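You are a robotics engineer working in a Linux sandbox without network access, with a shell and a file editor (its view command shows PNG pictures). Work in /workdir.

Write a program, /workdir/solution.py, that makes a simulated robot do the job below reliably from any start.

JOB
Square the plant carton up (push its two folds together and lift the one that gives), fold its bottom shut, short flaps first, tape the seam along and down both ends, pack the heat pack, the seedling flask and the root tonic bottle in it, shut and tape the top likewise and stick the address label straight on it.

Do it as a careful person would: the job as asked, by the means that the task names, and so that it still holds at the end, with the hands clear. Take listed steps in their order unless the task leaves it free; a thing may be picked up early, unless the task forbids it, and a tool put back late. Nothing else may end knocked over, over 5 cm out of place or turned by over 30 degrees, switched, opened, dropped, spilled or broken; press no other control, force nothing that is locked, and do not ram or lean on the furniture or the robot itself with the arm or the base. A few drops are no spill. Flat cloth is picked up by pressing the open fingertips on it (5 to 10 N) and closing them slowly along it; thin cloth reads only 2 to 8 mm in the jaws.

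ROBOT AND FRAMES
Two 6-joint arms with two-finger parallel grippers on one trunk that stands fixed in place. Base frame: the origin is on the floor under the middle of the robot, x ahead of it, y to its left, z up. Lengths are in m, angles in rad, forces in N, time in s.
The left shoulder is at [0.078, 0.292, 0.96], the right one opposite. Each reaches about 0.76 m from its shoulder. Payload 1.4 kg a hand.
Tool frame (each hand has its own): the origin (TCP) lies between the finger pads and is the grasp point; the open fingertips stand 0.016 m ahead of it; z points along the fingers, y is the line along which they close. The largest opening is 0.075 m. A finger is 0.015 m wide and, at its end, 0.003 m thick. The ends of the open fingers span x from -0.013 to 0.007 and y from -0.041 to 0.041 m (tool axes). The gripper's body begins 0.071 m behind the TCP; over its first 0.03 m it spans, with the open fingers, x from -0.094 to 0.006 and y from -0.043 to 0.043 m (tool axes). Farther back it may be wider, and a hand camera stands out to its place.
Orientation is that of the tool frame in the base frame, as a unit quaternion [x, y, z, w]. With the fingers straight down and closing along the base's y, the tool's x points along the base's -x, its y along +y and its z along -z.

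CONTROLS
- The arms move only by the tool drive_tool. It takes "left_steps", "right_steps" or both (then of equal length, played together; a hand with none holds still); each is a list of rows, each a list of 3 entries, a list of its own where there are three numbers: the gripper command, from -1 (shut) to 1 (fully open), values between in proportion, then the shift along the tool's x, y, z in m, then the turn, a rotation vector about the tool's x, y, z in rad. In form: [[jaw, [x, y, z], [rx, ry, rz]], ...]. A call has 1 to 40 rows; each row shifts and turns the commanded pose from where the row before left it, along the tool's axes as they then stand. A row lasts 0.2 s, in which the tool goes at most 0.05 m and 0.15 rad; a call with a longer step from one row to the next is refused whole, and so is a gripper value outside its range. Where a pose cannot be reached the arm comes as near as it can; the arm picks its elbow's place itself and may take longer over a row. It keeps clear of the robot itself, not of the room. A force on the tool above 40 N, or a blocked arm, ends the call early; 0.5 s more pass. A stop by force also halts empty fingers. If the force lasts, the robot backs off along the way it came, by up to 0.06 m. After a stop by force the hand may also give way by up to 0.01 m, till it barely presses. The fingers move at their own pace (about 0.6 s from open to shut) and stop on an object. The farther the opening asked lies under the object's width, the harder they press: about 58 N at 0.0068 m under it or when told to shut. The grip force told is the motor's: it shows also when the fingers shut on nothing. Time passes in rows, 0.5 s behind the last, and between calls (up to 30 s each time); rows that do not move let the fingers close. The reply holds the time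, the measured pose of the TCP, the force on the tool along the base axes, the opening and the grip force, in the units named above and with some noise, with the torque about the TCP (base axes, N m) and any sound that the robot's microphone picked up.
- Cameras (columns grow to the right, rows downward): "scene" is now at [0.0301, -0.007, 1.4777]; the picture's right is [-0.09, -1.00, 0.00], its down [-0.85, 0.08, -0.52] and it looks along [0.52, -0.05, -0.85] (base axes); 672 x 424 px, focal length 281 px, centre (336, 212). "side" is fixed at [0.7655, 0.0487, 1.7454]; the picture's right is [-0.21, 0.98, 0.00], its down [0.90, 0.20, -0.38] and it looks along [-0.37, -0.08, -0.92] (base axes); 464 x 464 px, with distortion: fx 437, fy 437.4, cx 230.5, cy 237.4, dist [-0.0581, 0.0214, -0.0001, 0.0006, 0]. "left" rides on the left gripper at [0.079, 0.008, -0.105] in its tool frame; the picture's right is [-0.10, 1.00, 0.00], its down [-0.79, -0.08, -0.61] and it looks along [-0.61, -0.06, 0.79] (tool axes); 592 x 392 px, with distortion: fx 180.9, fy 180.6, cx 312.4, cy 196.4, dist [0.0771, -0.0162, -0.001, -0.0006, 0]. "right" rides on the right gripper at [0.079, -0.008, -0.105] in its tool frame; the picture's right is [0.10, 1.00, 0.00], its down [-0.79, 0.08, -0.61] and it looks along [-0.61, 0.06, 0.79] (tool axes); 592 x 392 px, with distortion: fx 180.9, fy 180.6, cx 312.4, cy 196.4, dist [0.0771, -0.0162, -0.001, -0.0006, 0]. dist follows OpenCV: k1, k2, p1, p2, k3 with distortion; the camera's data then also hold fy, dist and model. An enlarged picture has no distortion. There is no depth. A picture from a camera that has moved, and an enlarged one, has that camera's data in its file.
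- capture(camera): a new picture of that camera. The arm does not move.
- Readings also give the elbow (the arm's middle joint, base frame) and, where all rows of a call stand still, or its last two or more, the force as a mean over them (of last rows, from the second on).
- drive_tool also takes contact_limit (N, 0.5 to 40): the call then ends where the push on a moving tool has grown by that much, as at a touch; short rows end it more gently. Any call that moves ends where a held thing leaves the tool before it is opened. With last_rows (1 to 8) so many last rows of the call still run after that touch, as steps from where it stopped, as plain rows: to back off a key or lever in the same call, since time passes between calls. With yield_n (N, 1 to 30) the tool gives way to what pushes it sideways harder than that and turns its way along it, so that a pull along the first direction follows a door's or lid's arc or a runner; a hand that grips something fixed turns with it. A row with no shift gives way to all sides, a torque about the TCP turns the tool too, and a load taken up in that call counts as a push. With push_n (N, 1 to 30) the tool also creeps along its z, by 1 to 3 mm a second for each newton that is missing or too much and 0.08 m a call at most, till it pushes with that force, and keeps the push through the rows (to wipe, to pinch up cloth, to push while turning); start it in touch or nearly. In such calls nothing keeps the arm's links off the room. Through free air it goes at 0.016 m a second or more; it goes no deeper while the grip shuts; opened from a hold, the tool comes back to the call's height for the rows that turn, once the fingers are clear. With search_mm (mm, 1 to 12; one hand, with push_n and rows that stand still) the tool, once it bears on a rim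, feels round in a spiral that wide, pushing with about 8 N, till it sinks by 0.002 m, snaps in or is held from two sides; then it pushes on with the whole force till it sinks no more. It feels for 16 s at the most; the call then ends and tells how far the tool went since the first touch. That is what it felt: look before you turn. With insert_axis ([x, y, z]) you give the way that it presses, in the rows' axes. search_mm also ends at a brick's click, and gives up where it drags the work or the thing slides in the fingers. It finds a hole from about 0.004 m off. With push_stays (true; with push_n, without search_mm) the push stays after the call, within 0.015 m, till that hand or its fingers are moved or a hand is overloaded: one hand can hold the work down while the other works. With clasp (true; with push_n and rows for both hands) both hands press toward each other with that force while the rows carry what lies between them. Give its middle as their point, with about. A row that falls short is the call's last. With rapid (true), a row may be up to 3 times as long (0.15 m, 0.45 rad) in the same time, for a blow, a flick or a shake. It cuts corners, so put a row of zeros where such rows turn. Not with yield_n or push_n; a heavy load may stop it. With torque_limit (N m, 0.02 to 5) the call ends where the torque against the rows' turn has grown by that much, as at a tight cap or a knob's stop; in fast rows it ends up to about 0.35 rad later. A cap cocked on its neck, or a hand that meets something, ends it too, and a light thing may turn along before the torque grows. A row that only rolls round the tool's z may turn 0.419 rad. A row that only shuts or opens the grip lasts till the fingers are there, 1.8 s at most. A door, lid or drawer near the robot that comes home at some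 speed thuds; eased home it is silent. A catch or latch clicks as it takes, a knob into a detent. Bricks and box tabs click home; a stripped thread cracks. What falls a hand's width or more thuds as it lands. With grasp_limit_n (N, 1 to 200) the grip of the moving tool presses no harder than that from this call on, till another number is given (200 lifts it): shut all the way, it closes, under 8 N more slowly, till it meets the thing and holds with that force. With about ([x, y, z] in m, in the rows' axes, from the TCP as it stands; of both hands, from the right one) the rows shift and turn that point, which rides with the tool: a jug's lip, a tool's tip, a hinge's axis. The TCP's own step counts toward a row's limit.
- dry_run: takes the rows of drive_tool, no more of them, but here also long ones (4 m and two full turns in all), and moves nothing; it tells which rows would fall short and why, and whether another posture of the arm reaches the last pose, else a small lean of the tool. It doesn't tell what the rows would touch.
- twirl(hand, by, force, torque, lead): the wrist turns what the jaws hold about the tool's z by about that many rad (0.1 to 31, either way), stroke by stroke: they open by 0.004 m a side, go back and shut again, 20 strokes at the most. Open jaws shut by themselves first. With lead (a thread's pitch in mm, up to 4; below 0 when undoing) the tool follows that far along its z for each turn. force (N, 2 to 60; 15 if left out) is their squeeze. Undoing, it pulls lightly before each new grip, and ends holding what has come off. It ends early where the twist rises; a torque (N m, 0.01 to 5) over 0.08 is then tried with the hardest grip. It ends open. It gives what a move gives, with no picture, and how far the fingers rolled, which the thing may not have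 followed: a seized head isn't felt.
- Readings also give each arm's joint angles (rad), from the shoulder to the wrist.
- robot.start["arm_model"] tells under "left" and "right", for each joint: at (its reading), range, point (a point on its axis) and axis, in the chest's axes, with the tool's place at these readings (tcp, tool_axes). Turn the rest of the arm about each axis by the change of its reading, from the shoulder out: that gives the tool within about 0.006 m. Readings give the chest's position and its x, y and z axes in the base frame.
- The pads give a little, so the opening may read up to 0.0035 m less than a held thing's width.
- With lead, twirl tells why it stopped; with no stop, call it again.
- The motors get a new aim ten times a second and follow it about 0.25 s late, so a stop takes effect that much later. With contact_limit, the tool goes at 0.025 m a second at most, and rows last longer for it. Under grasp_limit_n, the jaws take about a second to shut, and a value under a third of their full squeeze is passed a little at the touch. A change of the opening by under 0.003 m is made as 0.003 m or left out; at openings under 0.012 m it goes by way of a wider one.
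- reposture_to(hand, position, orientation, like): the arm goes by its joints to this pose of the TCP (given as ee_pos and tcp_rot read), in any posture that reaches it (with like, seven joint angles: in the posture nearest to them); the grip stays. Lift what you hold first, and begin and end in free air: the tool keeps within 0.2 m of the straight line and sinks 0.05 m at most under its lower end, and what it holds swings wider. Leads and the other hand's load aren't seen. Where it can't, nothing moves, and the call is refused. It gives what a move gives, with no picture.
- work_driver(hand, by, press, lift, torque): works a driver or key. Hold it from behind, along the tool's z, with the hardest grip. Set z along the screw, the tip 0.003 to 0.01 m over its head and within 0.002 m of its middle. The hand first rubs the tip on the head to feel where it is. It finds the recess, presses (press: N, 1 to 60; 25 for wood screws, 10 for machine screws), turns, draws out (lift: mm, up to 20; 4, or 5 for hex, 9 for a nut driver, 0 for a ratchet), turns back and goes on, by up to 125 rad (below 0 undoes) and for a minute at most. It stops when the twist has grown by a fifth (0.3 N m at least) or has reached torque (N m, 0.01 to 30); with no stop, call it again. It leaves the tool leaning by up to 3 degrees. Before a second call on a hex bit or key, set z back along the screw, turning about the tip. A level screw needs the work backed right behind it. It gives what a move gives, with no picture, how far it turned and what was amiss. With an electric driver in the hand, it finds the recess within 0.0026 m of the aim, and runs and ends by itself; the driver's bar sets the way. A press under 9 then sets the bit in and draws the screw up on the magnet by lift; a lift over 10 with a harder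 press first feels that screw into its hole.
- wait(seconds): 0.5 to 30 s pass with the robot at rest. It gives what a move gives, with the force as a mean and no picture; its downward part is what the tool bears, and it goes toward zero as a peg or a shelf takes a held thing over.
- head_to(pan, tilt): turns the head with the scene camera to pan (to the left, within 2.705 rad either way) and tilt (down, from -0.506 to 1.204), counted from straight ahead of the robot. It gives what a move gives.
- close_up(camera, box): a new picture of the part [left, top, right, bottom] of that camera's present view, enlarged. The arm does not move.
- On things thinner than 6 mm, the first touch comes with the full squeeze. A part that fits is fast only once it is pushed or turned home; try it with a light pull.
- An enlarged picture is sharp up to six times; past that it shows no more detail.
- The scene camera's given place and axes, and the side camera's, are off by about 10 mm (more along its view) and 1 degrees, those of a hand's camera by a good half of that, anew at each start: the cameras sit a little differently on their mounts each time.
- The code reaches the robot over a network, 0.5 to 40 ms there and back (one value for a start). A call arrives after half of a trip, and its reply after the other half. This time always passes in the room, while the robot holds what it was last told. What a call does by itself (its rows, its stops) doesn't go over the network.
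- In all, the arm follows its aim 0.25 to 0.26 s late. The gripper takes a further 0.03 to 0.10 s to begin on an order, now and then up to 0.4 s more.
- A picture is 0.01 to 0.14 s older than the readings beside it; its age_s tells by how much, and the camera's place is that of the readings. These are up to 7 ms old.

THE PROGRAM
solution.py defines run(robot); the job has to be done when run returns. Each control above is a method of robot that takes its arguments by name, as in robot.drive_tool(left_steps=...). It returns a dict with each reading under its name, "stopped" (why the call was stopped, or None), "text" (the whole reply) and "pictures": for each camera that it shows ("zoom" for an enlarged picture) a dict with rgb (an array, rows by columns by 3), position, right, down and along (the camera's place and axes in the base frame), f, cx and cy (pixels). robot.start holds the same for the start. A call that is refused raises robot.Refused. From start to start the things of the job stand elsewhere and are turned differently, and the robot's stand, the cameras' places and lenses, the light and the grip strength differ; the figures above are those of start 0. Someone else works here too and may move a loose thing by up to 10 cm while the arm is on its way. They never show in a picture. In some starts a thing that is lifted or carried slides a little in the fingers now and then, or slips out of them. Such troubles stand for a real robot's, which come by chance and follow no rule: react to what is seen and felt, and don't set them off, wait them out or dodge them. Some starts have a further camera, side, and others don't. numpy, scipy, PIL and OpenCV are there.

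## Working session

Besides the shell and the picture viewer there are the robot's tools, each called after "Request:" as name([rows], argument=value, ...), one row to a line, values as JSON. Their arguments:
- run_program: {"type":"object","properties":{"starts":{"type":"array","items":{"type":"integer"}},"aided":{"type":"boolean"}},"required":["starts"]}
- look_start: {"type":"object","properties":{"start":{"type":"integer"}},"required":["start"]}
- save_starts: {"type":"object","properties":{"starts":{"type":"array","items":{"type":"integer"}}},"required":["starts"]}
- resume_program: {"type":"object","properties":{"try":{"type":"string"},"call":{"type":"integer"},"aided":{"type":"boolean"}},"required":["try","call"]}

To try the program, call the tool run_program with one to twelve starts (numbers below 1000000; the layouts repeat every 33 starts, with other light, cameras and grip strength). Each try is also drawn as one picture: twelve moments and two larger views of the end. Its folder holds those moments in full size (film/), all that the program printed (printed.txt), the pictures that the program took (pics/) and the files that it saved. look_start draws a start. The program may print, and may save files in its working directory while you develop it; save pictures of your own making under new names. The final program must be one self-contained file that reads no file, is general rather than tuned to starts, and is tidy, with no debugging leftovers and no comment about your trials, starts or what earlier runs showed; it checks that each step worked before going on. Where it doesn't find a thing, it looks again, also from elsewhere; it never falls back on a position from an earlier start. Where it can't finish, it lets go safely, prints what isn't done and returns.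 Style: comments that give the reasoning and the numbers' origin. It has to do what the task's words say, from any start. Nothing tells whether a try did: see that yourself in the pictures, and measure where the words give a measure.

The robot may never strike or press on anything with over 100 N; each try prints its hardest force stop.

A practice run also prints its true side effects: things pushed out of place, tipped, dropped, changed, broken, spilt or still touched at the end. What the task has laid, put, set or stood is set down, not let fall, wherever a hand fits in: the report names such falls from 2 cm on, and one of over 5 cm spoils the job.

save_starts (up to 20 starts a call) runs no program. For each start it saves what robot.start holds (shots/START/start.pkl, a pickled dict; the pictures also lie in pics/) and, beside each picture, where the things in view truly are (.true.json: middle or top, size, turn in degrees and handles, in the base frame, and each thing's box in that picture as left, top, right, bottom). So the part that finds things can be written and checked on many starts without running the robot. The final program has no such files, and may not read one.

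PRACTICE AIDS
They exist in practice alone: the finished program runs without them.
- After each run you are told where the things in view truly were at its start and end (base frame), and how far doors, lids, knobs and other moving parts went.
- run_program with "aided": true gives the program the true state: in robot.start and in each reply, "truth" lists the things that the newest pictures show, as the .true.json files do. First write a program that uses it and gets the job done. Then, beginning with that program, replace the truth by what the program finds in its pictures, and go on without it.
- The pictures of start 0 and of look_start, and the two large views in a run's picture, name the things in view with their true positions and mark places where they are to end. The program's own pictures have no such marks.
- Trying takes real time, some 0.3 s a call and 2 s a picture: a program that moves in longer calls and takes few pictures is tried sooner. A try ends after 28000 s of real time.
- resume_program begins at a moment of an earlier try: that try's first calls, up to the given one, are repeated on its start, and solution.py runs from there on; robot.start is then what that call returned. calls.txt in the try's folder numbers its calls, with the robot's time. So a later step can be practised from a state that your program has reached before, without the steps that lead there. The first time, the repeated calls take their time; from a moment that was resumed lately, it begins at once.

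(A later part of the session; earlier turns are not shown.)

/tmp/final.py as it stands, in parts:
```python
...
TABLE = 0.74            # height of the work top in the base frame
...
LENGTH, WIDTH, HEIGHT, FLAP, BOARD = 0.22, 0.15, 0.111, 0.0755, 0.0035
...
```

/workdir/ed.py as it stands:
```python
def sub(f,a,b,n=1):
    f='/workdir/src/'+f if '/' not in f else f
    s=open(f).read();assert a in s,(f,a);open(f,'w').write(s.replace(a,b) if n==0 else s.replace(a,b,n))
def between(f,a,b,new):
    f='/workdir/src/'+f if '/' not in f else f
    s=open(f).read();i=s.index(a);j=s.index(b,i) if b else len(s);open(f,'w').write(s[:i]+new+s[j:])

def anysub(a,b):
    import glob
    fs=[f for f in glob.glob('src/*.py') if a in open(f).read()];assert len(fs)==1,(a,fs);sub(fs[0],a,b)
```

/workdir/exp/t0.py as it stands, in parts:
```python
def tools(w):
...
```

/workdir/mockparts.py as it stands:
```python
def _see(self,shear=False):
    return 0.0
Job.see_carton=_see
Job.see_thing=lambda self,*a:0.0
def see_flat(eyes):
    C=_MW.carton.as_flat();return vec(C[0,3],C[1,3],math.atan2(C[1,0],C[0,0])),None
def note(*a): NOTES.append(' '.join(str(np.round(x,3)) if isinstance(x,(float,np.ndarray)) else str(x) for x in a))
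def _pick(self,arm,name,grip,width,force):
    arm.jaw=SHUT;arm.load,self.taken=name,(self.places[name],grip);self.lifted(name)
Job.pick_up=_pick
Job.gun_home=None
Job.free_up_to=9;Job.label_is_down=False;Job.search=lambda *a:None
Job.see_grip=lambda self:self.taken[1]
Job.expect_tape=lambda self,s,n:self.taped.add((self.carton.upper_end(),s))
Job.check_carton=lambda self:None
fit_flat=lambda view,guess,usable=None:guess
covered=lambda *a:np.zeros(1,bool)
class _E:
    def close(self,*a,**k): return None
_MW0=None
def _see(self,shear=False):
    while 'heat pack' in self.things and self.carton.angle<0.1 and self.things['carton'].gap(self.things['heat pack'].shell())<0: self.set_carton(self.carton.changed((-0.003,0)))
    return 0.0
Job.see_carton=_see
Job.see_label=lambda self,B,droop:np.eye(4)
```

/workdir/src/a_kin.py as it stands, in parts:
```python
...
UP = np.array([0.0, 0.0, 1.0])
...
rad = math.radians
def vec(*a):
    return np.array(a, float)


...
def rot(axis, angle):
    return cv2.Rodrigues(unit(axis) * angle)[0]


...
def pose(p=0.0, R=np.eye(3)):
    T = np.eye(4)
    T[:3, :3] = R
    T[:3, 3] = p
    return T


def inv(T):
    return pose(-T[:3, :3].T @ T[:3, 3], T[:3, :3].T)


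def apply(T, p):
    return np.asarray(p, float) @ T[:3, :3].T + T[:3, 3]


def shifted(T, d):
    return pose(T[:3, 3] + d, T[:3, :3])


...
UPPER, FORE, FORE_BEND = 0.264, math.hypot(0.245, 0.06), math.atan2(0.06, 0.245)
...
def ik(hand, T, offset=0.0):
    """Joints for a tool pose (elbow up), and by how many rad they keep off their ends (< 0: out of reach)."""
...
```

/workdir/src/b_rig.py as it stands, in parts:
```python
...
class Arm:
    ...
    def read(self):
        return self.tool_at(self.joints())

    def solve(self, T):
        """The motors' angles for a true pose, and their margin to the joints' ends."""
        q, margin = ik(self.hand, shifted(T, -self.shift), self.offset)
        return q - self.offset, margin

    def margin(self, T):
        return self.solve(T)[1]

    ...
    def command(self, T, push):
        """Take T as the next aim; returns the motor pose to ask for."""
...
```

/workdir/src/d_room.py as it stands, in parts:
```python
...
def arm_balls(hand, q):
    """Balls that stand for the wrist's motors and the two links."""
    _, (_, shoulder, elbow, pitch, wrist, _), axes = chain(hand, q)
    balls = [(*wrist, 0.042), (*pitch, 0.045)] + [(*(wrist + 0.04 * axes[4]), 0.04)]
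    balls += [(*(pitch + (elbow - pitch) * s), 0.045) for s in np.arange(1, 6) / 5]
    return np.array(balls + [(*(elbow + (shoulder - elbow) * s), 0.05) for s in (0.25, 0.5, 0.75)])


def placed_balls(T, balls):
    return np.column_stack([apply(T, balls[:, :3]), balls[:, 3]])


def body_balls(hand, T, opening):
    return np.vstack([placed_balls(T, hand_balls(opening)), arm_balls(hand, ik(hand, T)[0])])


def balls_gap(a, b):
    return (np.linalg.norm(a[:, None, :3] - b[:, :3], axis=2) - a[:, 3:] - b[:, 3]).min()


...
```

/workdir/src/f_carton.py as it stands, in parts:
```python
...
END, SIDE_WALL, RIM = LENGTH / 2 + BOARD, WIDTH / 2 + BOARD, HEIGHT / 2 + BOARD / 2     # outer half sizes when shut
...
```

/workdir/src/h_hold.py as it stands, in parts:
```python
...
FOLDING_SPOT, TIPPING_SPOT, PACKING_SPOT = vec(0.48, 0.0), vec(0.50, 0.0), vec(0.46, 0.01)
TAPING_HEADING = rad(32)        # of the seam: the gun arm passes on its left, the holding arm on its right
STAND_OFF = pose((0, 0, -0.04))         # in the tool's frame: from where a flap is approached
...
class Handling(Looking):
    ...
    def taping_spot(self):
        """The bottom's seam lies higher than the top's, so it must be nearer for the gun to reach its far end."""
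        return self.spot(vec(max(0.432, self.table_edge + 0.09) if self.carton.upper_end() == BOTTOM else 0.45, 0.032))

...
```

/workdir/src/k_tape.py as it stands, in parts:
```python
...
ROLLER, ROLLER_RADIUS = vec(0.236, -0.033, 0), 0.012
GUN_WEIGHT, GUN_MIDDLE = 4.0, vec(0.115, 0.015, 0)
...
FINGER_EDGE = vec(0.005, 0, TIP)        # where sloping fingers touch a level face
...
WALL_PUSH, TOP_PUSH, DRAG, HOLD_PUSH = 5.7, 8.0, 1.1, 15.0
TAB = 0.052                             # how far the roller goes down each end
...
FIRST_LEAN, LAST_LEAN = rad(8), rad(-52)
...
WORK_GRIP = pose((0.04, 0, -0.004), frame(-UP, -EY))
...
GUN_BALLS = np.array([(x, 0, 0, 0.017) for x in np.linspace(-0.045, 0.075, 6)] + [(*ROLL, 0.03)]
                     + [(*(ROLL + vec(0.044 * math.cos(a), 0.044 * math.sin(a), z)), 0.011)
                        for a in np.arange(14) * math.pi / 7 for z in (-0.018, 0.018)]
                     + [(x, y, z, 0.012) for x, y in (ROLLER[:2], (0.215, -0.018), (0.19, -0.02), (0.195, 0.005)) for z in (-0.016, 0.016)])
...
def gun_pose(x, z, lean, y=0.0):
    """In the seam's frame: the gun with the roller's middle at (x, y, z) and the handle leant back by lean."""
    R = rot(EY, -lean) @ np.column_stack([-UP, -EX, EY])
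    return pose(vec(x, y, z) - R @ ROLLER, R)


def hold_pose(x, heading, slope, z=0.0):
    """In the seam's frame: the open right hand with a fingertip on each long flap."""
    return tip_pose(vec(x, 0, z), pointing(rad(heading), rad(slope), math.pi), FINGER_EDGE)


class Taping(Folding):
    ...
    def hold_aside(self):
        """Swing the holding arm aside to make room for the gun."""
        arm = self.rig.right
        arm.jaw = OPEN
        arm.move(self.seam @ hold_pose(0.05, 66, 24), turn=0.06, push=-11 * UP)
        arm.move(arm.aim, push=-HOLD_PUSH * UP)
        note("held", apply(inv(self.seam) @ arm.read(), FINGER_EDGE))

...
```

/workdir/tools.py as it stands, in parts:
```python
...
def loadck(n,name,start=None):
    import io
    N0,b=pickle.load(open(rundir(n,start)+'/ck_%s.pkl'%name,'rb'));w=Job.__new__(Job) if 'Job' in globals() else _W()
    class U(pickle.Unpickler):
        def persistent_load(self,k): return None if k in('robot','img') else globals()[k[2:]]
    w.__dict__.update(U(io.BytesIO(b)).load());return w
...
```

```bash
cd /workdir && cat > /tmp/t.py <<'EOF'
exec(open('/workdir/tools.py').read())
def note(*a): pass
w=loadck(128,'7',200);L,Rr=w.rig.left,w.rig.right
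for a in (L,Rr): a.offset=np.zeros(6);a.shift=np.zeros(3)
L.weight,L.weight_at,L.push_at=GUN_WEIGHT,apply(inv(WORK_GRIP),GUN_MIDDLE),apply(inv(WORK_GRIP),ROLLER);Rr.push_at=FINGER_EDGE
def cmd(a,T,push):
    a.aim=T;a.lead=np.zeros(6);a.trim=np.zeros(6);return a.command(T,push)
def ev(x,y,h,top,hh,hs,hx,h2=(-0.04,20,45)):
    z=TABLE+(2*RIM if top else 2*RIM+FLAP-BOARD/2)
    S=pose((x,y,z),rot(UP,rad(h)));r=ROLLER_RADIUS
    H=S@hold_pose(hx,hh,hs);b=body_balls('right',cmd(Rr,H,-HOLD_PUSH*UP),0.075);bt=body_balls('right',H,0.075)
    g=[];gt=[];ms=[]
    for (px,pz,lean,al,up) in ((-END-r-0.02,-TAB,FIRST_LEAN,0,0),(-END-r,-TAB,FIRST_LEAN,WALL_PUSH,0.5),(-END-r,0,FIRST_LEAN,WALL_PUSH,1),(-END+0.01,r,FIRST_LEAN,0.5,-TOP_PUSH),(-END+0.045,r,FIRST_LEAN,0.5,-TOP_PUSH)):
        T=S@gun_pose(px,pz,lean)@WORK_GRIP
        g.append(balls_gap(body_balls('left',cmd(L,T,S[:3,:3]@vec(al,0,up)),0.022),b));gt.append(balls_gap(np.vstack([body_balls('left',T,0.022),placed_balls(T@inv(WORK_GRIP),GUN_BALLS)]),bt));ms.append(L.margin(T))
    H2=S@hold_pose(*h2);b=body_balls('right',cmd(Rr,H2,-HOLD_PUSH*UP),0.075);g2=[];el=[]
    for (px,pz,lean,al,up) in ((END-0.02,r,LAST_LEAN,0.5,-TOP_PUSH),(END+r,-0.01,LAST_LEAN,-1,0),(END+r,-TAB,LAST_LEAN,-WALL_PUSH,0),(END+r+0.02,-TAB+0.01,rad(-42),0,0)):
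        T=S@gun_pose(px,pz,lean)@WORK_GRIP;C=cmd(L,T,S[:3,:3]@vec(al,0,up))
        g2.append(balls_gap(body_balls('left',C,0.022),b));el.append(min(ik('left',C)[0][2],L.solve(T)[0][2]))
    return 'cmd %.3f true %.3f mL %.2f mR %.2f/%.2f | far gap %.3f elbow %.2f'%(min(g),min(gt),min(ms),Rr.margin(H),ik('right',cmd(Rr,H,-HOLD_PUSH*UP))[1],min(g2),min(el))
for top,x in ((0,0.432),(1,0.45)):
  for y,h,hh,hs,hx in ((0.032,32,66,24,0.05),(0.05,32,66,24,0.05),(0.032,28,70,24,0.05),(0.032,32,78,24,0.05),(0.032,32,66,18,0.05),(0.032,32,66,30,0.05),(0.045,30,76,24,0.05),(0.045,30,76,24,0.035),(0.06,30,76,24,0.05),(0.05,30,72,22,0.05)):
    print(top,y,h,hh,hs,hx,ev(x,y,h,top,hh,hs,hx))
EOF
python3 /tmp/t.py
```

```text
0 0.032 32 66 24 0.05 cmd 0.046 true 0.026 mL 0.57 mR 0.48/0.63 | far gap 0.225 elbow 1.16
0 0.05 32 66 24 0.05 cmd 0.053 true 0.026 mL 0.53 mR 0.50/0.64 | far gap 0.226 elbow 1.15
0 0.032 28 70 24 0.05 cmd 0.063 true 0.031 mL 0.53 mR 0.48/0.62 | far gap 0.226 elbow 0.98
0 0.032 32 78 24 0.05 cmd 0.050 true 0.040 mL 0.57 mR 0.07/0.10 | far gap 0.225 elbow 1.16
0 0.032 32 66 18 0.05 cmd 0.052 true 0.025 mL 0.57 mR 0.39/0.53 | far gap 0.225 elbow 1.16
0 0.032 32 66 30 0.05 cmd 0.039 true 0.028 mL 0.57 mR 0.50/0.57 | far gap 0.225 elbow 1.16
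0 0.045 30 76 24 0.05 cmd 0.062 true 0.038 mL 0.52 mR 0.25/0.30 | far gap 0.226 elbow 1.07
0 0.045 30 76 24 0.035 cmd 0.061 true 0.025 mL 0.52 mR 0.39/0.45 | far gap 0.226 elbow 1.07
0 0.06 30 76 24 0.05 cmd 0.067 true 0.038 mL 0.48 mR 0.22/0.27 | far gap 0.226 elbow 1.06
0 0.05 30 72 22 0.05 cmd 0.063 true 0.033 mL 0.50 mR 0.43/0.55 | far gap 0.226 elbow 1.06
1 0.032 32 66 24 0.05 cmd 0.047 true 0.026 mL 0.44 mR 0.48/0.62 | far gap 0.233 elbow 1.14
1 0.05 32 66 24 0.05 cmd 0.051 true 0.026 mL 0.38 mR 0.49/0.63 | far gap 0.233 elbow 1.13
1 0.032 28 70 24 0.05 cmd 0.060 true 0.031 mL 0.38 mR 0.47/0.62 | far gap 0.234 elbow 0.95
1 0.032 32 78 24 0.05 cmd 0.041 true 0.040 mL 0.44 mR 0.07/0.10 | far gap 0.233 elbow 1.14
1 0.032 32 66 18 0.05 cmd 0.051 true 0.025 mL 0.44 mR 0.38/0.52 | far gap 0.233 elbow 1.14
1 0.032 32 66 30 0.05 cmd 0.040 true 0.028 mL 0.44 mR 0.54/0.61 | far gap 0.233 elbow 1.14
1 0.045 30 76 24 0.05 cmd 0.057 true 0.038 mL 0.37 mR 0.25/0.30 | far gap 0.233 elbow 1.04
1 0.045 30 76 24 0.035 cmd 0.060 true 0.025 mL 0.37 mR 0.40/0.46 | far gap 0.233 elbow 1.04
1 0.06 30 76 24 0.05 cmd 0.063 true 0.038 mL 0.32 mR 0.22/0.27 | far gap 0.234 elbow 1.03
1 0.05 30 72 22 0.05 cmd 0.061 true 0.033 mL 0.35 mR 0.42/0.54 | far gap 0.233 elbow 1.04
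```

```bash
cd /workdir && cat > /tmp/e.py <<'EOF'
exec(open('/workdir/ed.py').read())
sub('h_hold.py','TAPING_HEADING = rad(32) ','TAPING_HEADING = rad(29) ')
sub('h_hold.py','else 0.45, 0.032))','else 0.45, 0.04))')
sub('k_tape.py','hold_pose(0.05, 66, 24)','hold_pose(0.05, 71, 22)')
EOF
python3 /tmp/e.py; ./md 132 207 6 14 ""; cat src/m_label.py
```

```text
resume try runs/132_start207 call 375


# ------------------------------------------------------------------ the label
# It overhangs its feeder by 0.024 m, sticks at a touch, and bends across its length in thirds. The leaflet shows
# it at mid-length of one long flap, which it all but fills.

LABEL_BEND, LABEL_HELD = 0.038, 0.013       # from its free end to the first bend, and to the fingertips
LABEL_DROOP = rad(10)                       # at each bend, when it is held by one end
LABEL_PLACE = pose((0, 0.036, 0))           # in the seam's frame


def end_grip(skew, roll):
    """The tool in the frame of the label's held third, which lies at its first bend."""
    return tip_pose(vec(LABEL_HELD - LABEL_BEND, 0, 0), pointing(skew, 0, roll), TIP_MIDDLE)


def label_grip(slope, skew, roll):
    """In the label's frame: the tool that holds its end bent up by slope, the fingers askew by skew."""
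    return pose((LABEL_BEND - HALF["label"][0], 0, 0), rot(EY, slope)) @ end_grip(skew, roll)


def drooping_outline(B, bends):
    """Points, tangents and inward directions round the label whose held third lies in the frame B."""
    spine = np.cumsum([-LABEL_BEND * EX] + [LABEL_BEND * rot(EY, a) @ EX for a in np.cumsum((0, *bends))], 0)
    ring = apply(B, np.vstack([spine + HALF["label"][1] * EY, spine[::-1] - HALF["label"][1] * EY]))
    return along_edges([(a, b, ring.mean(0) - (a + b) / 2) for a, b in zip(ring, np.roll(ring, 1, 0))], 0.0045)


def fit_label(view, B, droop):
    """How the label has shifted and turned in its plane from the frame B, and the share of its outline that shows."""
    white = colour_maps(view, plan_grid(0.3, 0.65, -0.2, 0.2, TABLE, 0.01))["white"]
    scale = view.f[0] / np.linalg.norm(B[:3, 3] - view.T[:3, 3])
    white = blur(cv2.morphologyEx(white, cv2.MORPH_CLOSE, np.ones((int(0.003 * scale) * 2 + 1,) * 2)), 0.7)     # without its print

    def made(x):
        return drooping_outline(B @ pose((x[0], x[1], 0), rot(UP, x[2])), x[3:] + droop)

    def fit(x):
        for reach in (0.012, 0.006, 0.003, 0.0015):
            ok, found, normal = find_edges(view, white, *made(x), max(1.5, reach * scale), 0.15)
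            x = robust_fit(lambda x: np.sum((view.project(made(x)[0]) - found) * normal, 1)[ok],
                           x, (0.01, 0.01, 0.2, 0.001 + droop, 0.001 + droop), scale=max(0.5, reach * scale / 3))
        return pose((x[0], x[1], 0), rot(UP, x[2])), ok.mean()

    return max((fit(vec(0, 0.02 * turn, turn, 0, 0)) for turn in (0, -0.2, 0.2)), key=lambda fit: fit[1])


def laying_way(skew, roll):
    """In the label's final frame: its far end touches first, and the hand tips up as it sinks, to keep off the carton."""
    steep = math.asin(0.47 / math.cos(skew))
    return [tip_pose(vec(-0.04 - 0.004 * s, 0, z), rot(EY, rad(10) + s * (steep - rad(10))) @ pointing(skew, 0, roll), TIP_MIDDLE)
            for s, z in ((0, 0.06), (0, 0.04), (0.35, 0.025), (0.75, 0.014), (1, 0.011))]


class Labelling(Packing):
    """The right hand takes the label by its free end, lays it on, and presses it down."""

    def label_way(self, slope, skew, roll):
        """To look from, to come in level with the jaws round the label's end, and to hold it."""
        L, grip = self.places["label"], label_grip(slope, skew, roll)
        level = tip_pose(vec(LABEL_HELD - 0.003 - HALF["label"][0], 0, 0.002), grip[:3, :3], TIP_MIDDLE)
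        return [L @ T for T in (shifted(level, (-0.03, 0, 0.025)), shifted(level, (-0.03, 0, 0)), level, grip)]

    def plan_label(self, goal):
        arm, best = self.rig.right, (-1.0, None)
        for hold in [np.radians((slope, skew, roll)) for skew in (0, 15, -15, 30, -30) for slope in (25, 35, 15, 45, 5, 55) for roll in (90, -90)]:
            room = min(*(self.gap(arm, T, ("arm", "label"), 0.03) for T in self.label_way(*hold)),
                       *(self.gap(arm, goal @ T, ("arm", "label", "carton"), 0.0) for T in laying_way(*hold[1:])))
            best = max(best, (min(room, 0.008), hold), key=lambda b: b[0])
            if room >= 0.008:
                break
        note("label plan", best[0], np.degrees(best[1]))
        return best[1]

    def take_label(self, goal):
        arm = self.rig.right
        arm.jaw, arm.push_at = jaw_for(0.03), TIP_MIDDLE
        self.reach_for("label", arm, lambda: self.label_way(*self.plan_label(goal))[::3])
        self.label_hold = self.plan_label(goal)
        way, back = self.label_way(*self.label_hold), -self.places["label"][:3, 0]
        self.travel(arm, way[0])
        arm.move(way[1])
        arm.settle()
        arm.move(way[2], step=0.008)
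        arm.jaw = jaw_for(0.012)
        arm.move(way[3], step=0.005)
        arm.grip(SHUT, 10)
        self.lifted("label")
        arm.load = "label"
        self.held["right"] = placed_balls(inv(label_grip(*self.label_hold)),
                                          np.array([(x, y, -0.3 * (x + 0.02), 0.01) for x in (0, 0.055) for y in (-0.03, 0.03)]))
        arm.move(shifted(way[3], 0.01 * UP + 0.015 * back), shifted(way[3], 0.1 * UP + 0.04 * back), step=0.008)

    def see_label(self, B, droop):
        view = self.eyes.close(corners(B @ pose((LABEL_BEND / 2, 0, 0)), (0.09, 0.08)))
        shift, share = fit_label(view, B, droop)
        note("label", shift[:2, 3], math.degrees(yaw_of(shift)), "share %.2f" % share)
        return shift if share > SEEN else None

    def stick_label(self):
        """A look at the label in the fingers tells how to aim, for it cannot be moved once it has touched."""
        arm, goal = self.rig.right, seam_frame(self.carton) @ LABEL_PLACE
        if arm.load is None:
            if "label" not in self.places:
                self.search("label")
            self.take_label(goal)
        way, grip = [goal @ T for T in laying_way(*self.label_hold[1:])], end_grip(*self.label_hold[1:])
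        self.travel(arm, shifted(way[0], 0.03 * UP))
        self.check_carton()
        arm.move(way[0])
        arm.settle()
        if DEBUG: DEBUG("hover")
        shift = self.see_label(arm.read() @ inv(grip), LABEL_DROOP)
        arm.load, self.held["right"] = None, np.zeros((0, 4))
        if shift is None:
            raise Mishap("the label is not in the jaws")
        way = [T @ inv(grip) @ inv(shift) @ grip for T in way]
        arm.move(way[0])
        arm.settle()
        arm.move(*way[1:], step=0.005)
        arm.grip(jaw_for(0.008))
        back = -goal[:3, 0]
        arm.move(shifted(way[-1], 0.03 * back), step=0.005)
        arm.move_by(0.03 * back + 0.04 * UP)

    def label_on_carton(self):
        """Its frame there, or None."""
        if "label" in self.places or self.rig.right.load:
            return None
        to_bend = pose((LABEL_BEND - HALF["label"][0], 0, 0))
        B = seam_frame(self.carton) @ LABEL_PLACE @ to_bend
        shift = self.see_label(B, 0.0)
        return None if shift is None else B @ shift @ inv(to_bend)

    def press_label(self):
        """Dab it down all over; a stroke would drag the light carton along."""
        arm, L = self.rig.right, self.label_on_carton()
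        if L is None:
            raise Mishap("the label does not show on the carton")
        for opening in (0.0, 0.046):
            arm.jaw, arm.push_at = jaw_for(opening), FINGER_EDGE
            spots = [L @ hold_pose(x, 0, 55) for x in np.linspace(0.048, -0.048, 6)]
            self.travel(arm, shifted(spots[0], 0.025 * UP))
            self.rig.play({arm: [shifted(T, z * UP) for T in spots for z in (0.015, 0.004, 0, 0, 0, 0.004, 0.015)]},
                          {arm: [-force * UP for _ in spots for force in (0, 0, 4, 7, 7, 2, 0)]})
        arm.move_by(0.03 * UP)
        self.label_is_down = True
```

Request:
resume_program(try="runs/132_start207", call=375)

```text
start 207: the program ran to its end; ended at 1226 s after 369 calls; force stops 0; side effects: mo carton back top is still touched; mo carton front top is still touched; mo gun is still touched; picture: runs/133_start207/film.png
truly, at the start (base frame, m): heat pack middle [0.669, 0.316, 0.751], turned 94.0 degrees; plant carton inside top [0.473, 0.146, 0.818], turned -100.0 degrees; seedling flask middle [0.428, 0.324, 0.779], turned -92.0 degrees; root tonic bottle middle [0.517, 0.32, 0.781], turned -118.0 degrees; address label middle [0.461, -0.188, 0.815], turned -124.0 degrees; plant carton back bottom flap middle [0.403, 0.007, 0.751], turned to 0.0 degrees (shut 90.0, open 0.0); plant carton left bottom flap middle [0.44, 0.188, 0.748], turned to 0.0 degrees (shut 90.0, open 0.0); plant carton back wall middle [0.495, -0.01, 0.751], turned to 178.0 degrees (shut 90.0, open 0.0); plant carton front bottom flap middle [0.43, 0.154, 0.742], turned to 0.0 degrees (shut 90.0, open 0.0); green tape gun middle [0.52, 0.478, 0.769], turned -2.0 degrees; label feeder middle [0.482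, -0.202, 0.777], turned -124.0 degrees; plant carton left wall middle [0.529, 0.172, 0.748], turned to 2.0 degrees (shut 90.0, open 0.0); plant carton back top flap middle [0.587, -0.027, 0.751], turned to 0.0 degrees (shut 90.0, open 0.0); plant carton left top flap middle [0.617, 0.155, 0.748], turned to 0.0 degrees (shut 90.0, open 0.0); plant carton front top flap middle [0.614, 0.12, 0.742], turned to 0.0 degrees (shut 90.0, open 0.0)
truly, at the end (base frame, m): plant carton middle [0.498, -0.029, 0.797], turned -147.0 degrees; heat pack middle [0.393, 0.023, 0.758], turned 30.0 degrees; plant carton inside top [0.457, 0.036, 0.748], turned -147.0 degrees; seedling flask middle [0.479, 0.013, 0.783], turned 71.0 degrees; root tonic bottle middle [0.449, 0.079, 0.784], turned -146.0 degrees; address label middle [0.461, -0.188, 0.815], turned -124.0 degrees; plant carton left top flap middle [0.52, 0.078, 0.847], turned to 92.8 degrees (shut 90.0, open 0.0); plant carton front top flap middle [0.478, 0.003, 0.853], turned to 90.4 degrees (shut 90.0, open 0.0); plant carton back top flap middle [0.441, 0.071, 0.853], turned to 90.4 degrees (shut 90.0, open 0.0); green tape gun middle [0.243, -0.089, 1.021], turned 33.0 degrees; plant carton left wall middle [0.553, 0.098, 0.797], turned to 92.1 degrees (shut 90.0, open 0.0); plant carton back wall middle [0.42, 0.104, 0.797], turned to 87.9 degrees (shut 90.0, open 0.0); plant carton right top flap middle [0.398, -0.004, 0.846], turned to 94.0 degrees (shut 90.0, open 0.0); plant carton left bottom flap middle [0.52, 0.078, 0.745], turned to 89.7 degrees (shut 90.0, open 0.0); plant carton front bottom flap middle [0.478, 0.003, 0.742], turned to 90.0 degrees (shut 90.0, open 0.0); plant carton back bottom flap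 middle [0.44, 0.071, 0.742], turned to 90.0 degrees (shut 90.0, open 0.0)
truly, parts that move: plant carton back bottom flap turns from 90 (shut) to 0 (open) degrees: 0 at the start, -6.6 to 90.3 on the way, 90 at the end; plant carton left bottom flap turns from 90 (shut) to 0 (open) degrees: 0 at the start, 0 to 155.2 on the way, 89.7 at the end; plant carton back wall turns from 90 (shut) to 0 (open) degrees: 178 at the start, 87.9 to 178 on the way, 87.9 at the end; plant carton front bottom flap turns from 90 (shut) to 0 (open) degrees: 0 at the start, 0 to 90.3 on the way, 90 at the end; plant carton left wall turns from 90 (shut) to 0 (open) degrees: 2 at the start, 2 to 92.1 on the way, 92.1 at the end; plant carton back top flap turns from 90 (shut) to 0 (open) degrees: 0 at the start, -1.9 to 90.4 on the way, 90.4 at the end; plant carton left top flap turns from 90 (shut) to 0 (open) degrees: 0 at the start, -1.5 to 155.9 on the way, 92.8 at the end; plant carton front top flap turns from 90 (shut) to 0 (open) degrees: 0 at the start, -1.6 to 90.4 on the way, 90.4 at the end
EXC <run_path>.Mishap: an arm was held back short of its aim
```

```bash
cd /workdir && ./dg 133 '*' 300; ls runs/133_start207/s_* | tail -2; ./mont 2 800 $(ls runs/133_start207/s_*step8.png runs/133_start207/s_*step13.png runs/133_start207/s_*step17.png runs/133_start207/s_*step20.png)
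```

```text
start207: 
   S16  !! call 717 drive_tool None ['left hand out of reach, approached as f |  !! call 718 drive_tool None ['right hand out of reach, approached as  | [718] MISHAP an arm was held back short of its aim |  !! call 722 drive_tool None ['right hand out of reach, approached as  | [722] MISHAP an arm w

runs/133_start207/s_743_mishap.png
runs/133_start207/s_744_step16.pngls: cannot access 'runs/133_start207/s_*step17.png': No such file or directory
ls: cannot access 'runs/133_start207/s_*step20.png': No such file or directory
```

View /tmp/a.png

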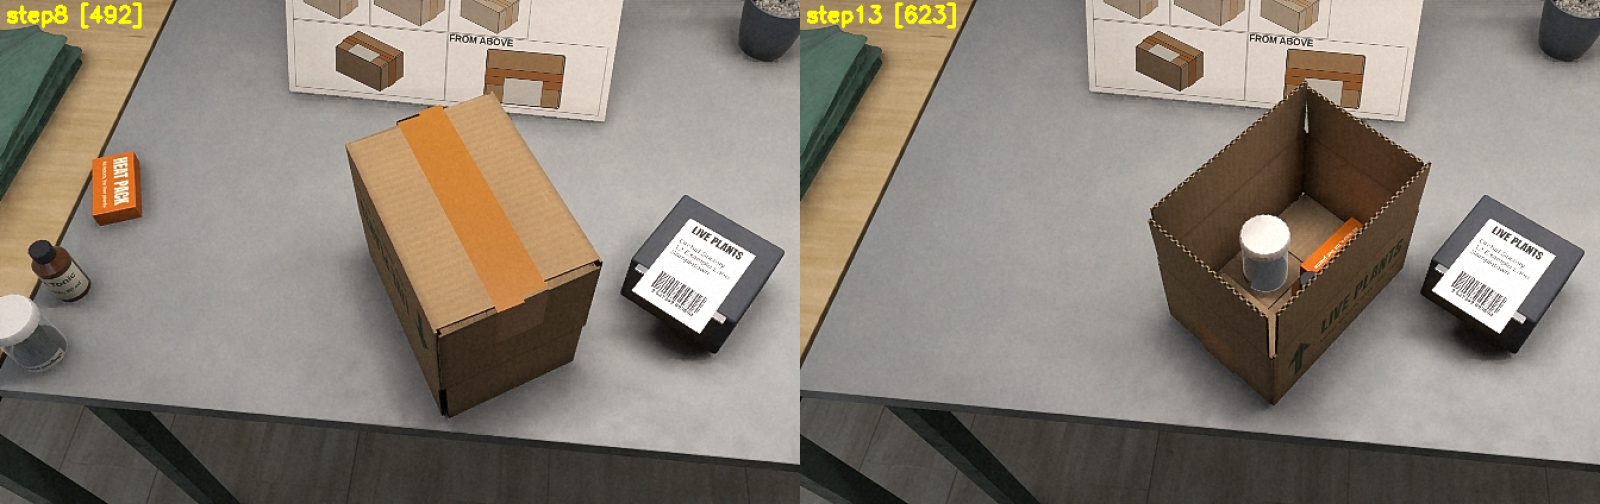

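```bash
cd /workdir && grep -v "\] see \|pinch . \|CKPT\|\] carry" runs/133_start207/log.txt | awk -F'[][]' '{ if ($2+0>0) n=$2+0; if (n>=690 && n<=726) print }' | cut -c1-230; ./rc 133 207 714 724 left | cut -c1-170; ./rc 133 207 714 724 right | cut -c1-170;  ./mont 2 800 runs/133_start207/s_719*
```

```text
[696] last look gun 0.7078651685393258 0.001456665832239284
[697] close in [-0.0007  0.0005 -0.0005]
[698] pick gun 0.0218 0.022
[702] carton False [0.4487 0.0425 0.7973] 90.0 [33984] fill 0.990 off 0.0012
[713] shut [ 0.0487  0.0074 -0.0005]
[715] held [ 0.0495  0.0024 -0.002 ]
  !! call 717 drive_tool None ['left hand out of reach, approached as far as the arm can: row 7 (row 7: the arm would meet the other arm; short by 0.024 m and 0.0 rad)']
  !! call 718 drive_tool None ['right hand out of reach, approached as far as the arm can: row 1 (row 1: the arm would meet the other arm; short by 0.034 m and 0.105 rad)']
[718] MISHAP an arm was held back short of its aim
[719] mishap l tip [ 0.3084 -0.0492  0.8964] m-a [-0.  0. -0.] a0.1 F [ 0.  -0.3 -1.5] op 0.0218
[719] mishap r tip [0.4895 0.0691 0.8527] m-a [0. 0. 0.] a0.0 F [-5.2 -0.5 12.8] op 0.0749
  !! call 722 drive_tool None ['right hand out of reach, approached as far as the arm can: row 1 (row 1: the arm would meet the other arm; short by 0.032 m and 0.105 rad)']
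[722] MISHAP an arm was held back short of its aim
[723] mishap l tip [ 0.3076 -0.0492  0.8955] m-a [-1. -0. -1.] a0.1 F [-0.2  0.1 -3.5] op 0.0218
[723] mishap r tip [0.4897 0.069  0.8527] m-a [0. 0. 0.] a0.0 F [-4.5 -0.1 13. ] op 0.0749
  !! call 726 drive_tool None ['right hand out of reach, approached as far as the arm can: row 1 (row 1: the arm would meet the other arm; short by 0.032 m and 0.087 rad)']
[726] MISHAP an arm was held back short of its aim
714 drive_ - aim [0.181 0.729 0.885] told [0.188 0.74  0.908] read [0.183 0.734 0.883] q [-1.39  0.73  1.22  1.17  1.57  1.49] F [ 1.  1. -5.] op 0.022 
715 drive_ - aim [0.181 0.729 0.885] told [0.188 0.74  0.908] read [0.184 0.734 0.883] q [-1.39  0.73  1.22  1.17  1.57  1.49] F [ 0.  1. -6.] op 0.022 
716 drive_ 40 aim [ 0.272 -0.065  0.992] told [0.188 0.74  0.908] read [ 0.296 -0.05   1.173] q [ 1.04 -0.31  2.01 -0.02  1.75  0.02] F [ 4. -5.  0.] op 0.022 
717 drive_ 10 aim [ 0.272 -0.065  0.992] told [ 0.294 -0.045  1.218] read [ 0.254 -0.093  1.093] q [ 1.17 -0.22  2.37 -0.58  1.7  -0.1 ] F [-1. -0. -2.] op 0.022 
718 drive_ - aim [ 0.26  -0.088  1.085] told [ 0.256 -0.096  1.135] read [ 0.254 -0.093  1.093] q [ 1.17 -0.22  2.37 -0.58  1.7  -0.1 ] F [ 0. -0. -2.] op 0.022 
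719 close_ - aim [ 0.26  -0.088  1.085] told [ 0.256 -0.096  1.135] read [ 0.254 -0.093  1.093] q [ 1.17 -0.22  2.37 -0.58  1.7  -0.1 ] F [ 0. -0. -2.] op 0.022 
720 wait - aim [ 0.26  -0.088  1.085] told [ 0.256 -0.096  1.135] read [ 0.254 -0.093  1.093] q [ 1.17 -0.22  2.37 -0.58  1.7  -0.1 ] F [-1.  0. -2.] op 0.022 
721 drive_ 1 aim [ 0.26  -0.088  1.085] told [ 0.256 -0.096  1.135] read [ 0.253 -0.094  1.092] q [ 1.17 -0.22  2.37 -0.58  1.7  -0.09] F [-1.  0. -3.] op 0.022 
722 drive_ - aim [ 0.26  -0.088  1.085] told [ 0.255 -0.095  1.131] read [ 0.253 -0.094  1.092] q [ 1.17 -0.22  2.37 -0.58  1.7  -0.09] F [-0.  0. -4.] op 0.022 
723 close_ - aim [ 0.26  -0.088  1.085] told [ 0.255 -0.095  1.131] read [ 0.253 -0.094  1.092] q [ 1.17 -0.22  2.37 -0.58  1.7  -0.09] F [-0.  0. -4.] op 0.022 
724 wait - aim [ 0.259 -0.089  1.084] told [ 0.255 -0.095  1.131] read [ 0.253 -0.094  1.092] q [ 1.17 -0.22  2.37 -0.58  1.7  -0.09] F [ 0. -0. -3.] op 0.022 
714 drive_ 21 aim [0.493 0.055 0.865] told [0.459 0.04  0.803] read [0.501 0.068 0.866] q [ 0.47  0.95  1.19  0.4   0.48 -1.02] F [-9. -2. 10.] op 0.075 
715 drive_ 1 aim [0.493 0.055 0.865] told [0.484 0.04  0.796] read [0.501 0.067 0.865] q [ 0.47  0.96  1.19  0.4   0.48 -1.02] F [-7. -2. 14.] op 0.075 
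716 drive_ - aim [0.493 0.055 0.865] told [0.477 0.031 0.777] read [0.502 0.066 0.865] q [ 0.46  0.96  1.19  0.4   0.48 -1.02] F [-3. -1. 14.] op 0.075 
717 drive_ - aim [0.493 0.055 0.865] told [0.477 0.031 0.777] read [0.502 0.066 0.865] q [ 0.46  0.96  1.19  0.4   0.48 -1.02] F [-4.  0. 13.] op 0.075 
718 drive_ 2 aim [0.493 0.055 0.865] told [0.477 0.031 0.777] read [0.502 0.066 0.865] q [ 0.46  0.96  1.19  0.4   0.48 -1.02] F [-5. -0. 13.] op 0.075 
719 close_ - aim [0.492 0.056 0.863] told [0.477 0.031 0.778] read [0.502 0.066 0.865] q [ 0.46  0.96  1.19  0.4   0.48 -1.02] F [-5. -0. 13.] op 0.075 
720 wait - aim [0.492 0.056 0.863] told [0.477 0.031 0.778] read [0.502 0.066 0.865] q [ 0.46  0.96  1.19  0.4   0.48 -1.02] F [-4. -1. 13.] op 0.075 
721 drive_ - aim [0.492 0.056 0.863] told [0.477 0.031 0.778] read [0.502 0.066 0.865] q [ 0.46  0.96  1.19  0.4   0.48 -1.02] F [-5. -1. 12.] op 0.075 
722 drive_ 3 aim [0.492 0.056 0.863] told [0.477 0.031 0.778] read [0.502 0.066 0.865] q [ 0.46  0.96  1.19  0.4   0.48 -1.02] F [-4. -0. 13.] op 0.075 
723 close_ - aim [0.492 0.056 0.863] told [0.477 0.032 0.778] read [0.502 0.066 0.865] q [ 0.46  0.96  1.19  0.4   0.48 -1.02] F [-4. -0. 13.] op 0.075 
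724 wait - aim [0.492 0.056 0.863] told [0.477 0.032 0.778] read [0.502 0.066 0.865] q [ 0.46  0.96  1.19  0.4   0.48 -1.02] F [-4. -1. 13.] op 0.075 
```

View /tmp/a.png

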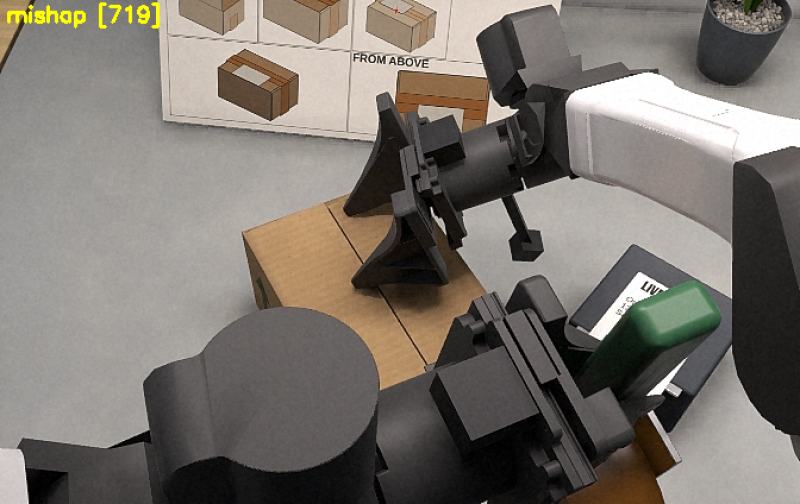

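```bash
cd /workdir && cat > /tmp/t.py <<'EOF'
exec(open('/workdir/tools.py').read())
import re
seen=0
for R in sorted(glob.glob('runs/1[0-3][0-9]_*')):
    try: rec=pickle.load(open(R+'/rec.pkl','rb'))
    except Exception: continue
    last=None
    for r,nx in zip(rec,rec[1:]):
        t=r['r'].get('text','') if isinstance(r.get('r'),dict) else ''
        if 'meet the other' in t:
            a=body_balls('left',nx['told']['left'],r['last']['left_opening']);b=body_balls('right',nx['told']['right'],r['last']['right_opening'])
            D=np.linalg.norm(a[:,None,:3]-b[None,:,:3],axis=2)-a[:,None,3]-b[None,:,3]
            i,k=np.unravel_index(D.argmin(),D.shape)
            if last is None or r['n']>last+12: print(R[5:],r['n'],'%.3f'%D.min(),i,k,a[i],b[k])
            last=r['n']
EOF
python3 /tmp/t.py
```

```text
114_start158 386 0.031 3 127 [ 0.2695 -0.1174  1.1237  0.    ] [ 0.2987 -0.1877  1.1205  0.045 ]
132_start207 429 0.024 3 127 [ 0.2635 -0.1174  1.1093  0.    ] [ 0.2965 -0.1775  1.1176  0.045 ]
132_start207 488 0.050 3 128 [ 0.255  -0.1067  1.1523  0.    ] [ 0.2646 -0.196   1.1206  0.045 ]
132_start207 566 0.020 3 127 [ 0.2703 -0.1205  1.1046  0.    ] [ 0.3012 -0.1773  1.1139  0.045 ]
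132_start207 641 0.052 3 128 [ 0.2564 -0.1077  1.1565  0.    ] [ 0.2666 -0.1965  1.1185  0.045 ]
132_start207 718 0.049 3 127 [ 0.2548 -0.1068  1.1465  0.    ] [ 0.3056 -0.1767  1.1102  0.045 ]
132_start207 793 0.019 3 127 [ 0.2725 -0.1215  1.1055  0.    ] [ 0.3027 -0.177   1.1126  0.045 ]
132_start207 873 0.019 3 127 [ 0.2712 -0.1217  1.1035  0.    ] [ 0.3012 -0.1773  1.1139  0.045 ]
133_start207 717 0.041 3 128 [ 0.253  -0.1177  1.1285  0.    ] [ 0.283  -0.1893  1.0914  0.045 ]
```

```bash
cd /workdir && sed -n 62,135p src/a_kin.py
```

```text
    return pose(point + R @ (T[:3, 3] - point), R @ T[:3, :3])


def frame(z, y):
    """Tool axes with the fingers along z, closing as nearly as may be along y."""
    z = unit(z)
    y = unit(y - z * np.dot(y, z))
    return np.column_stack([np.cross(y, z), y, z])


def blend(A, B, s):
    R = A[:3, :3] @ cv2.Rodrigues(rotvec(A[:3, :3].T @ B[:3, :3]) * s)[0]
    return pose(A[:3, 3] + s * (B[:3, 3] - A[:3, 3]), R)


def apart(A, B):
    """Distance and angle between two poses."""
    return (np.linalg.norm(A[:3, 3] - B[:3, 3]), np.linalg.norm(rotvec(A[:3, :3].T @ B[:3, :3])))


# ---------------------------------------------------------------- kinematics
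# Link lengths and joint ranges are those of robot.start["arm_model"], turned to the zero posture.
# Joints are kept here in one sense for both arms: yaw (to the left), shoulder, elbow, wrist pitch,
# wrist yaw and roll.

SIDE = {"left": 1.0, "right": -1.0}
BASE_X, BASE_Y, SHOULDER_R, SHOULDER_Z = 0.06, 0.30, 0.02, 0.96
UPPER, FORE, FORE_BEND = 0.264, math.hypot(0.245, 0.06), math.atan2(0.06, 0.245)
WRIST, HAND_Z, HAND_X = 0.074, 0.1663, 0.044
Q_LOW = vec(-2.58, -1.536, 0.035, -1.536, -1.536, -2.059)
Q_HIGH = vec(2.58, 2.059, 3.054, 1.536, 1.536, 2.059)
TOOL_AT_ZERO = np.array([[0, 0, 1], [0, 1, 0], [-1, 0, 0]], float)


def chain(hand, q):
    """Tool pose, and a point and an axis of each joint."""
    R1 = rot(UP, q[0])
    side = R1[:, 1]
    base = vec(BASE_X, SIDE[hand] * BASE_Y, SHOULDER_Z)
    shoulder = base + SHOULDER_R * R1[:, 0]
    elbow = shoulder + UPPER * (R1 @ vec(math.sin(q[1]), 0, math.cos(q[1])))
    a = q[1] + q[2] - FORE_BEND
    pitch_joint = elbow + FORE * (R1 @ vec(math.sin(a), 0, math.cos(a)))
    R4 = R1 @ rot(EY, q[1] + q[2] + q[3] - math.pi / 2)
    wrist = pitch_joint + WRIST * R4[:, 0]
    R6 = R4 @ rot(UP, q[4]) @ rot(EX, q[5]) @ TOOL_AT_ZERO
    T = pose(wrist + HAND_Z * R6[:, 2] + HAND_X * R6[:, 0], R6)
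    return (T, np.array([base, shoulder, elbow, pitch_joint, wrist, wrist]),
            np.array([UP, side, side, side, R4[:, 2], R6[:, 2]]))


def fk(hand, q):
    return chain(hand, q)[0]


def ik(hand, T, offset=0.0):
    """Joints for a tool pose (elbow up), and by how many rad they keep off their ends (< 0: out of reach)."""
    w = T[:3, 3] - HAND_Z * T[:3, 2] - HAND_X * T[:3, 0] - (BASE_X, SIDE[hand] * BASE_Y, SHOULDER_Z)
    yaw = math.atan2(w[1], w[0])
    c, s = math.cos(yaw), math.sin(yaw)
    M = np.array([[c, s, 0], [-s, c, 0], [0, 0, 1]]) @ T[:3, :3] @ TOOL_AT_ZERO.T
    pitch = math.atan2(-M[2, 0], M[0, 0])
    r = math.hypot(w[0], w[1]) - SHOULDER_R - WRIST * math.cos(pitch)
    z = w[2] + WRIST * math.sin(pitch)
    d = math.hypot(r, z)
    bend = math.acos(min(1.0, max(-1.0, (d * d - UPPER ** 2 - FORE ** 2) / (2 * UPPER * FORE))))
    q2 = math.atan2(r, z) - math.atan2(FORE * math.sin(bend), UPPER + FORE * math.cos(bend))
    q3 = bend + FORE_BEND
    q = vec(yaw, q2, q3, wrap(pitch - q2 - q3 + math.pi / 2), math.asin(min(1.0, max(-1.0, M[1, 0]))),
            math.atan2(-M[1, 2], M[1, 1]))
    margin = min((q - offset - Q_LOW).min(), (Q_HIGH - q + offset).min())
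    # A stretched elbow is stiff to steer, so the last centimetres of reach count as a joint's end too.
    return q, min(margin, (UPPER + FORE - 0.004 - d) * 10)
```

```bash
cd /workdir && cat > /tmp/e.py <<'EOF'
exec(open('/workdir/ed.py').read())
between('d_room.py','''    balls += [(*(pitch + (elbow - pitch) * s), 0.045)''','''

def placed_balls''','''    back = rot(axes[2], FORE_BEND) @ (elbow - pitch)        # the forearm is cranked at the elbow
    balls += [(*(pitch + back * s), 0.045) for s in np.arange(1, 6) / 5]
    return np.array(balls + [(*(elbow + (shoulder - elbow) * s), 0.05) for s in (0, 0.25, 0.5, 0.75)])
''')
EOF
python3 /tmp/e.py; python3 /tmp/t.py; python3 - <<'EOF'
exec(open('/workdir/tools.py').read())
print(arm_balls('left',vec(0,0,math.pi/2,0,0,0)))
EOF
```

```text
114_start158 386 0.040 4 127 [ 0.2876 -0.1035  1.1385  0.    ] [ 0.3177 -0.1788  1.1641  0.045 ]
132_start207 429 0.034 2 129 [ 0.2623 -0.1166  1.1202  0.    ] [ 0.2541 -0.1994  1.1339  0.05  ]
132_start207 488 0.043 2 128 [ 0.2533 -0.1049  1.163   0.    ] [ 0.2851 -0.1856  1.1765  0.045 ]
132_start207 566 0.031 2 129 [ 0.2692 -0.1199  1.1155  0.    ] [ 0.2584 -0.1991  1.1293  0.05  ]
132_start207 641 0.041 3 128 [ 0.2564 -0.1077  1.1565  0.    ] [ 0.2867 -0.1864  1.1746  0.045 ]
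132_start207 718 0.045 3 129 [ 0.2548 -0.1068  1.1465  0.    ] [ 0.2624 -0.1984  1.1245  0.05  ]
132_start207 793 0.030 2 129 [ 0.2713 -0.1209  1.1164  0.    ] [ 0.2598 -0.1988  1.1276  0.05  ]
132_start207 873 0.030 2 129 [ 0.2701 -0.1212  1.1144  0.    ] [ 0.2584 -0.1991  1.1292  0.05  ]
133_start207 717 0.035 5 128 [ 0.2743 -0.1052  1.1305  0.    ] [ 0.3134 -0.1743  1.1414  0.045 ]
[[0.399  0.3    1.284  0.042 ]
 [0.325  0.3    1.284  0.045 ]
 [0.399  0.3    1.324  0.04  ]
 [0.2746 0.3    1.284  0.045 ]
 [0.2241 0.3    1.284  0.045 ]
 [0.1737 0.3    1.284  0.045 ]
 [0.1232 0.3    1.284  0.045 ]
 [0.0728 0.3    1.284  0.045 ]
 [0.08   0.3    1.224  0.05  ]
 [0.08   0.3    1.158  0.05  ]
 [0.08   0.3    1.092  0.05  ]
 [0.08   0.3    1.026  0.05  ]]
```

```bash
cd /workdir && cat > /tmp/scan.py <<'EOF'
exec(open('/workdir/tools.py').read())
def note(*a): pass
w=loadck(128,'7',200);L,Rr=w.rig.left,w.rig.right
for a in (L,Rr): a.offset=np.zeros(6);a.shift=np.zeros(3)
L.weight,L.weight_at,L.push_at=GUN_WEIGHT,apply(inv(WORK_GRIP),GUN_MIDDLE),apply(inv(WORK_GRIP),ROLLER);Rr.push_at=FINGER_EDGE
def cmd(a,T,push):
    a.aim=T;a.lead=np.zeros(6);a.trim=np.zeros(6);return a.command(T,push)
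def ev(x,y,h,top,hh,hs,hx,h2=(-0.04,20,45)):
    z=TABLE+(2*RIM if top else 2*RIM+FLAP-BOARD/2)
    S=pose((x,y,z),rot(UP,rad(h)));r=ROLLER_RADIUS
    H=S@hold_pose(hx,hh,hs);b=body_balls('right',cmd(Rr,H,-HOLD_PUSH*UP),0.075);bt=body_balls('right',H,0.075)
    g=[];gt=[];ms=[]
    for (px,pz,lean,al,up) in ((-END-r-0.02,-TAB,FIRST_LEAN,0,0),(-END-r,-TAB,FIRST_LEAN,WALL_PUSH,0.5),(-END-r,0,FIRST_LEAN,WALL_PUSH,1),(-END+0.01,r,FIRST_LEAN,0.5,-TOP_PUSH),(-END+0.045,r,FIRST_LEAN,0.5,-TOP_PUSH)):
        T=S@gun_pose(px,pz,lean)@WORK_GRIP
        g.append(balls_gap(body_balls('left',cmd(L,T,S[:3,:3]@vec(al,0,up)),0.022),b));gt.append(balls_gap(np.vstack([body_balls('left',T,0.022),placed_balls(T@inv(WORK_GRIP),GUN_BALLS)]),bt));ms.append(L.margin(T))
    lift=min(balls_gap(body_balls('left',cmd(L,T,S[:3,:3]@vec(al,0,up)),0.022),body_balls('right',shifted(H,dz*UP),0.075)) for dz in (-0.03,0,0.03,0.05))
    el=[]
    for (px,pz,lean,al,up) in ((END-0.02,r,LAST_LEAN,0.5,-TOP_PUSH),(END+r,-0.01,LAST_LEAN,-1,0),(END+r,-TAB,LAST_LEAN,-WALL_PUSH,0),(END+r+0.02,-TAB+0.01,rad(-42),0,0)):
        T=S@gun_pose(px,pz,lean)@WORK_GRIP;C=cmd(L,T,S[:3,:3]@vec(al,0,up))
        el.append(min(ik('left',C)[0][2],L.solve(T)[0][2]))
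    return 'cmd %s true %.3f lift %.3f mL %.2f mR %.2f | elbow %.2f'%(np.round(g,3),min(gt),lift,min(ms),Rr.margin(H),min(el))
for top,x in ((0,0.432),(1,0.45)):
  for y,h,hh,hs,hx in ((0.032,32,66,24,0.05),(0.04,29,71,22,0.05),(0.05,27,73,22,0.05),(0.06,27,73,22,0.05),(0.05,25,75,22,0.05)):
    print(top,y,h,hh,hs,hx,ev(x,y,h,top,hh,hs,hx))
EOF
python3 /tmp/scan.py
```

```text
0 0.032 32 66 24 0.05 cmd [0.057 0.055 0.054 0.064 0.063] true 0.026 lift 0.067 mL 0.57 mR 0.48 | elbow 1.16
0 0.04 29 71 22 0.05 cmd [0.07  0.069 0.073 0.079 0.076] true 0.032 lift 0.080 mL 0.52 mR 0.44 | elbow 1.02
0 0.05 27 73 22 0.05 cmd [0.082 0.079 0.083 0.088 0.083] true 0.035 lift 0.087 mL 0.47 mR 0.44 | elbow 0.92
0 0.06 27 73 22 0.05 cmd [0.085 0.081 0.088 0.089 0.085] true 0.035 lift 0.087 mL 0.45 mR 0.46 | elbow 0.91
0 0.05 25 75 22 0.05 cmd [0.09  0.085 0.09  0.094 0.089] true 0.037 lift 0.089 mL 0.45 mR 0.44 | elbow 0.81
1 0.032 32 66 24 0.05 cmd [0.064 0.056 0.047 0.069 0.067] true 0.026 lift 0.072 mL 0.44 mR 0.48 | elbow 1.14
1 0.04 29 71 22 0.05 cmd [0.077 0.07  0.064 0.084 0.08 ] true 0.032 lift 0.085 mL 0.37 mR 0.43 | elbow 0.99
1 0.05 27 73 22 0.05 cmd [0.085 0.077 0.075 0.092 0.086] true 0.035 lift 0.089 mL 0.31 mR 0.44 | elbow 0.88
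1 0.06 27 73 22 0.05 cmd [0.086 0.079 0.077 0.093 0.088] true 0.035 lift 0.089 mL 0.28 mR 0.45 | elbow 0.88
1 0.05 25 75 22 0.05 cmd [0.093 0.084 0.082 0.098 0.091] true 0.037 lift 0.091 mL 0.29 mR 0.43 | elbow 0.76
```

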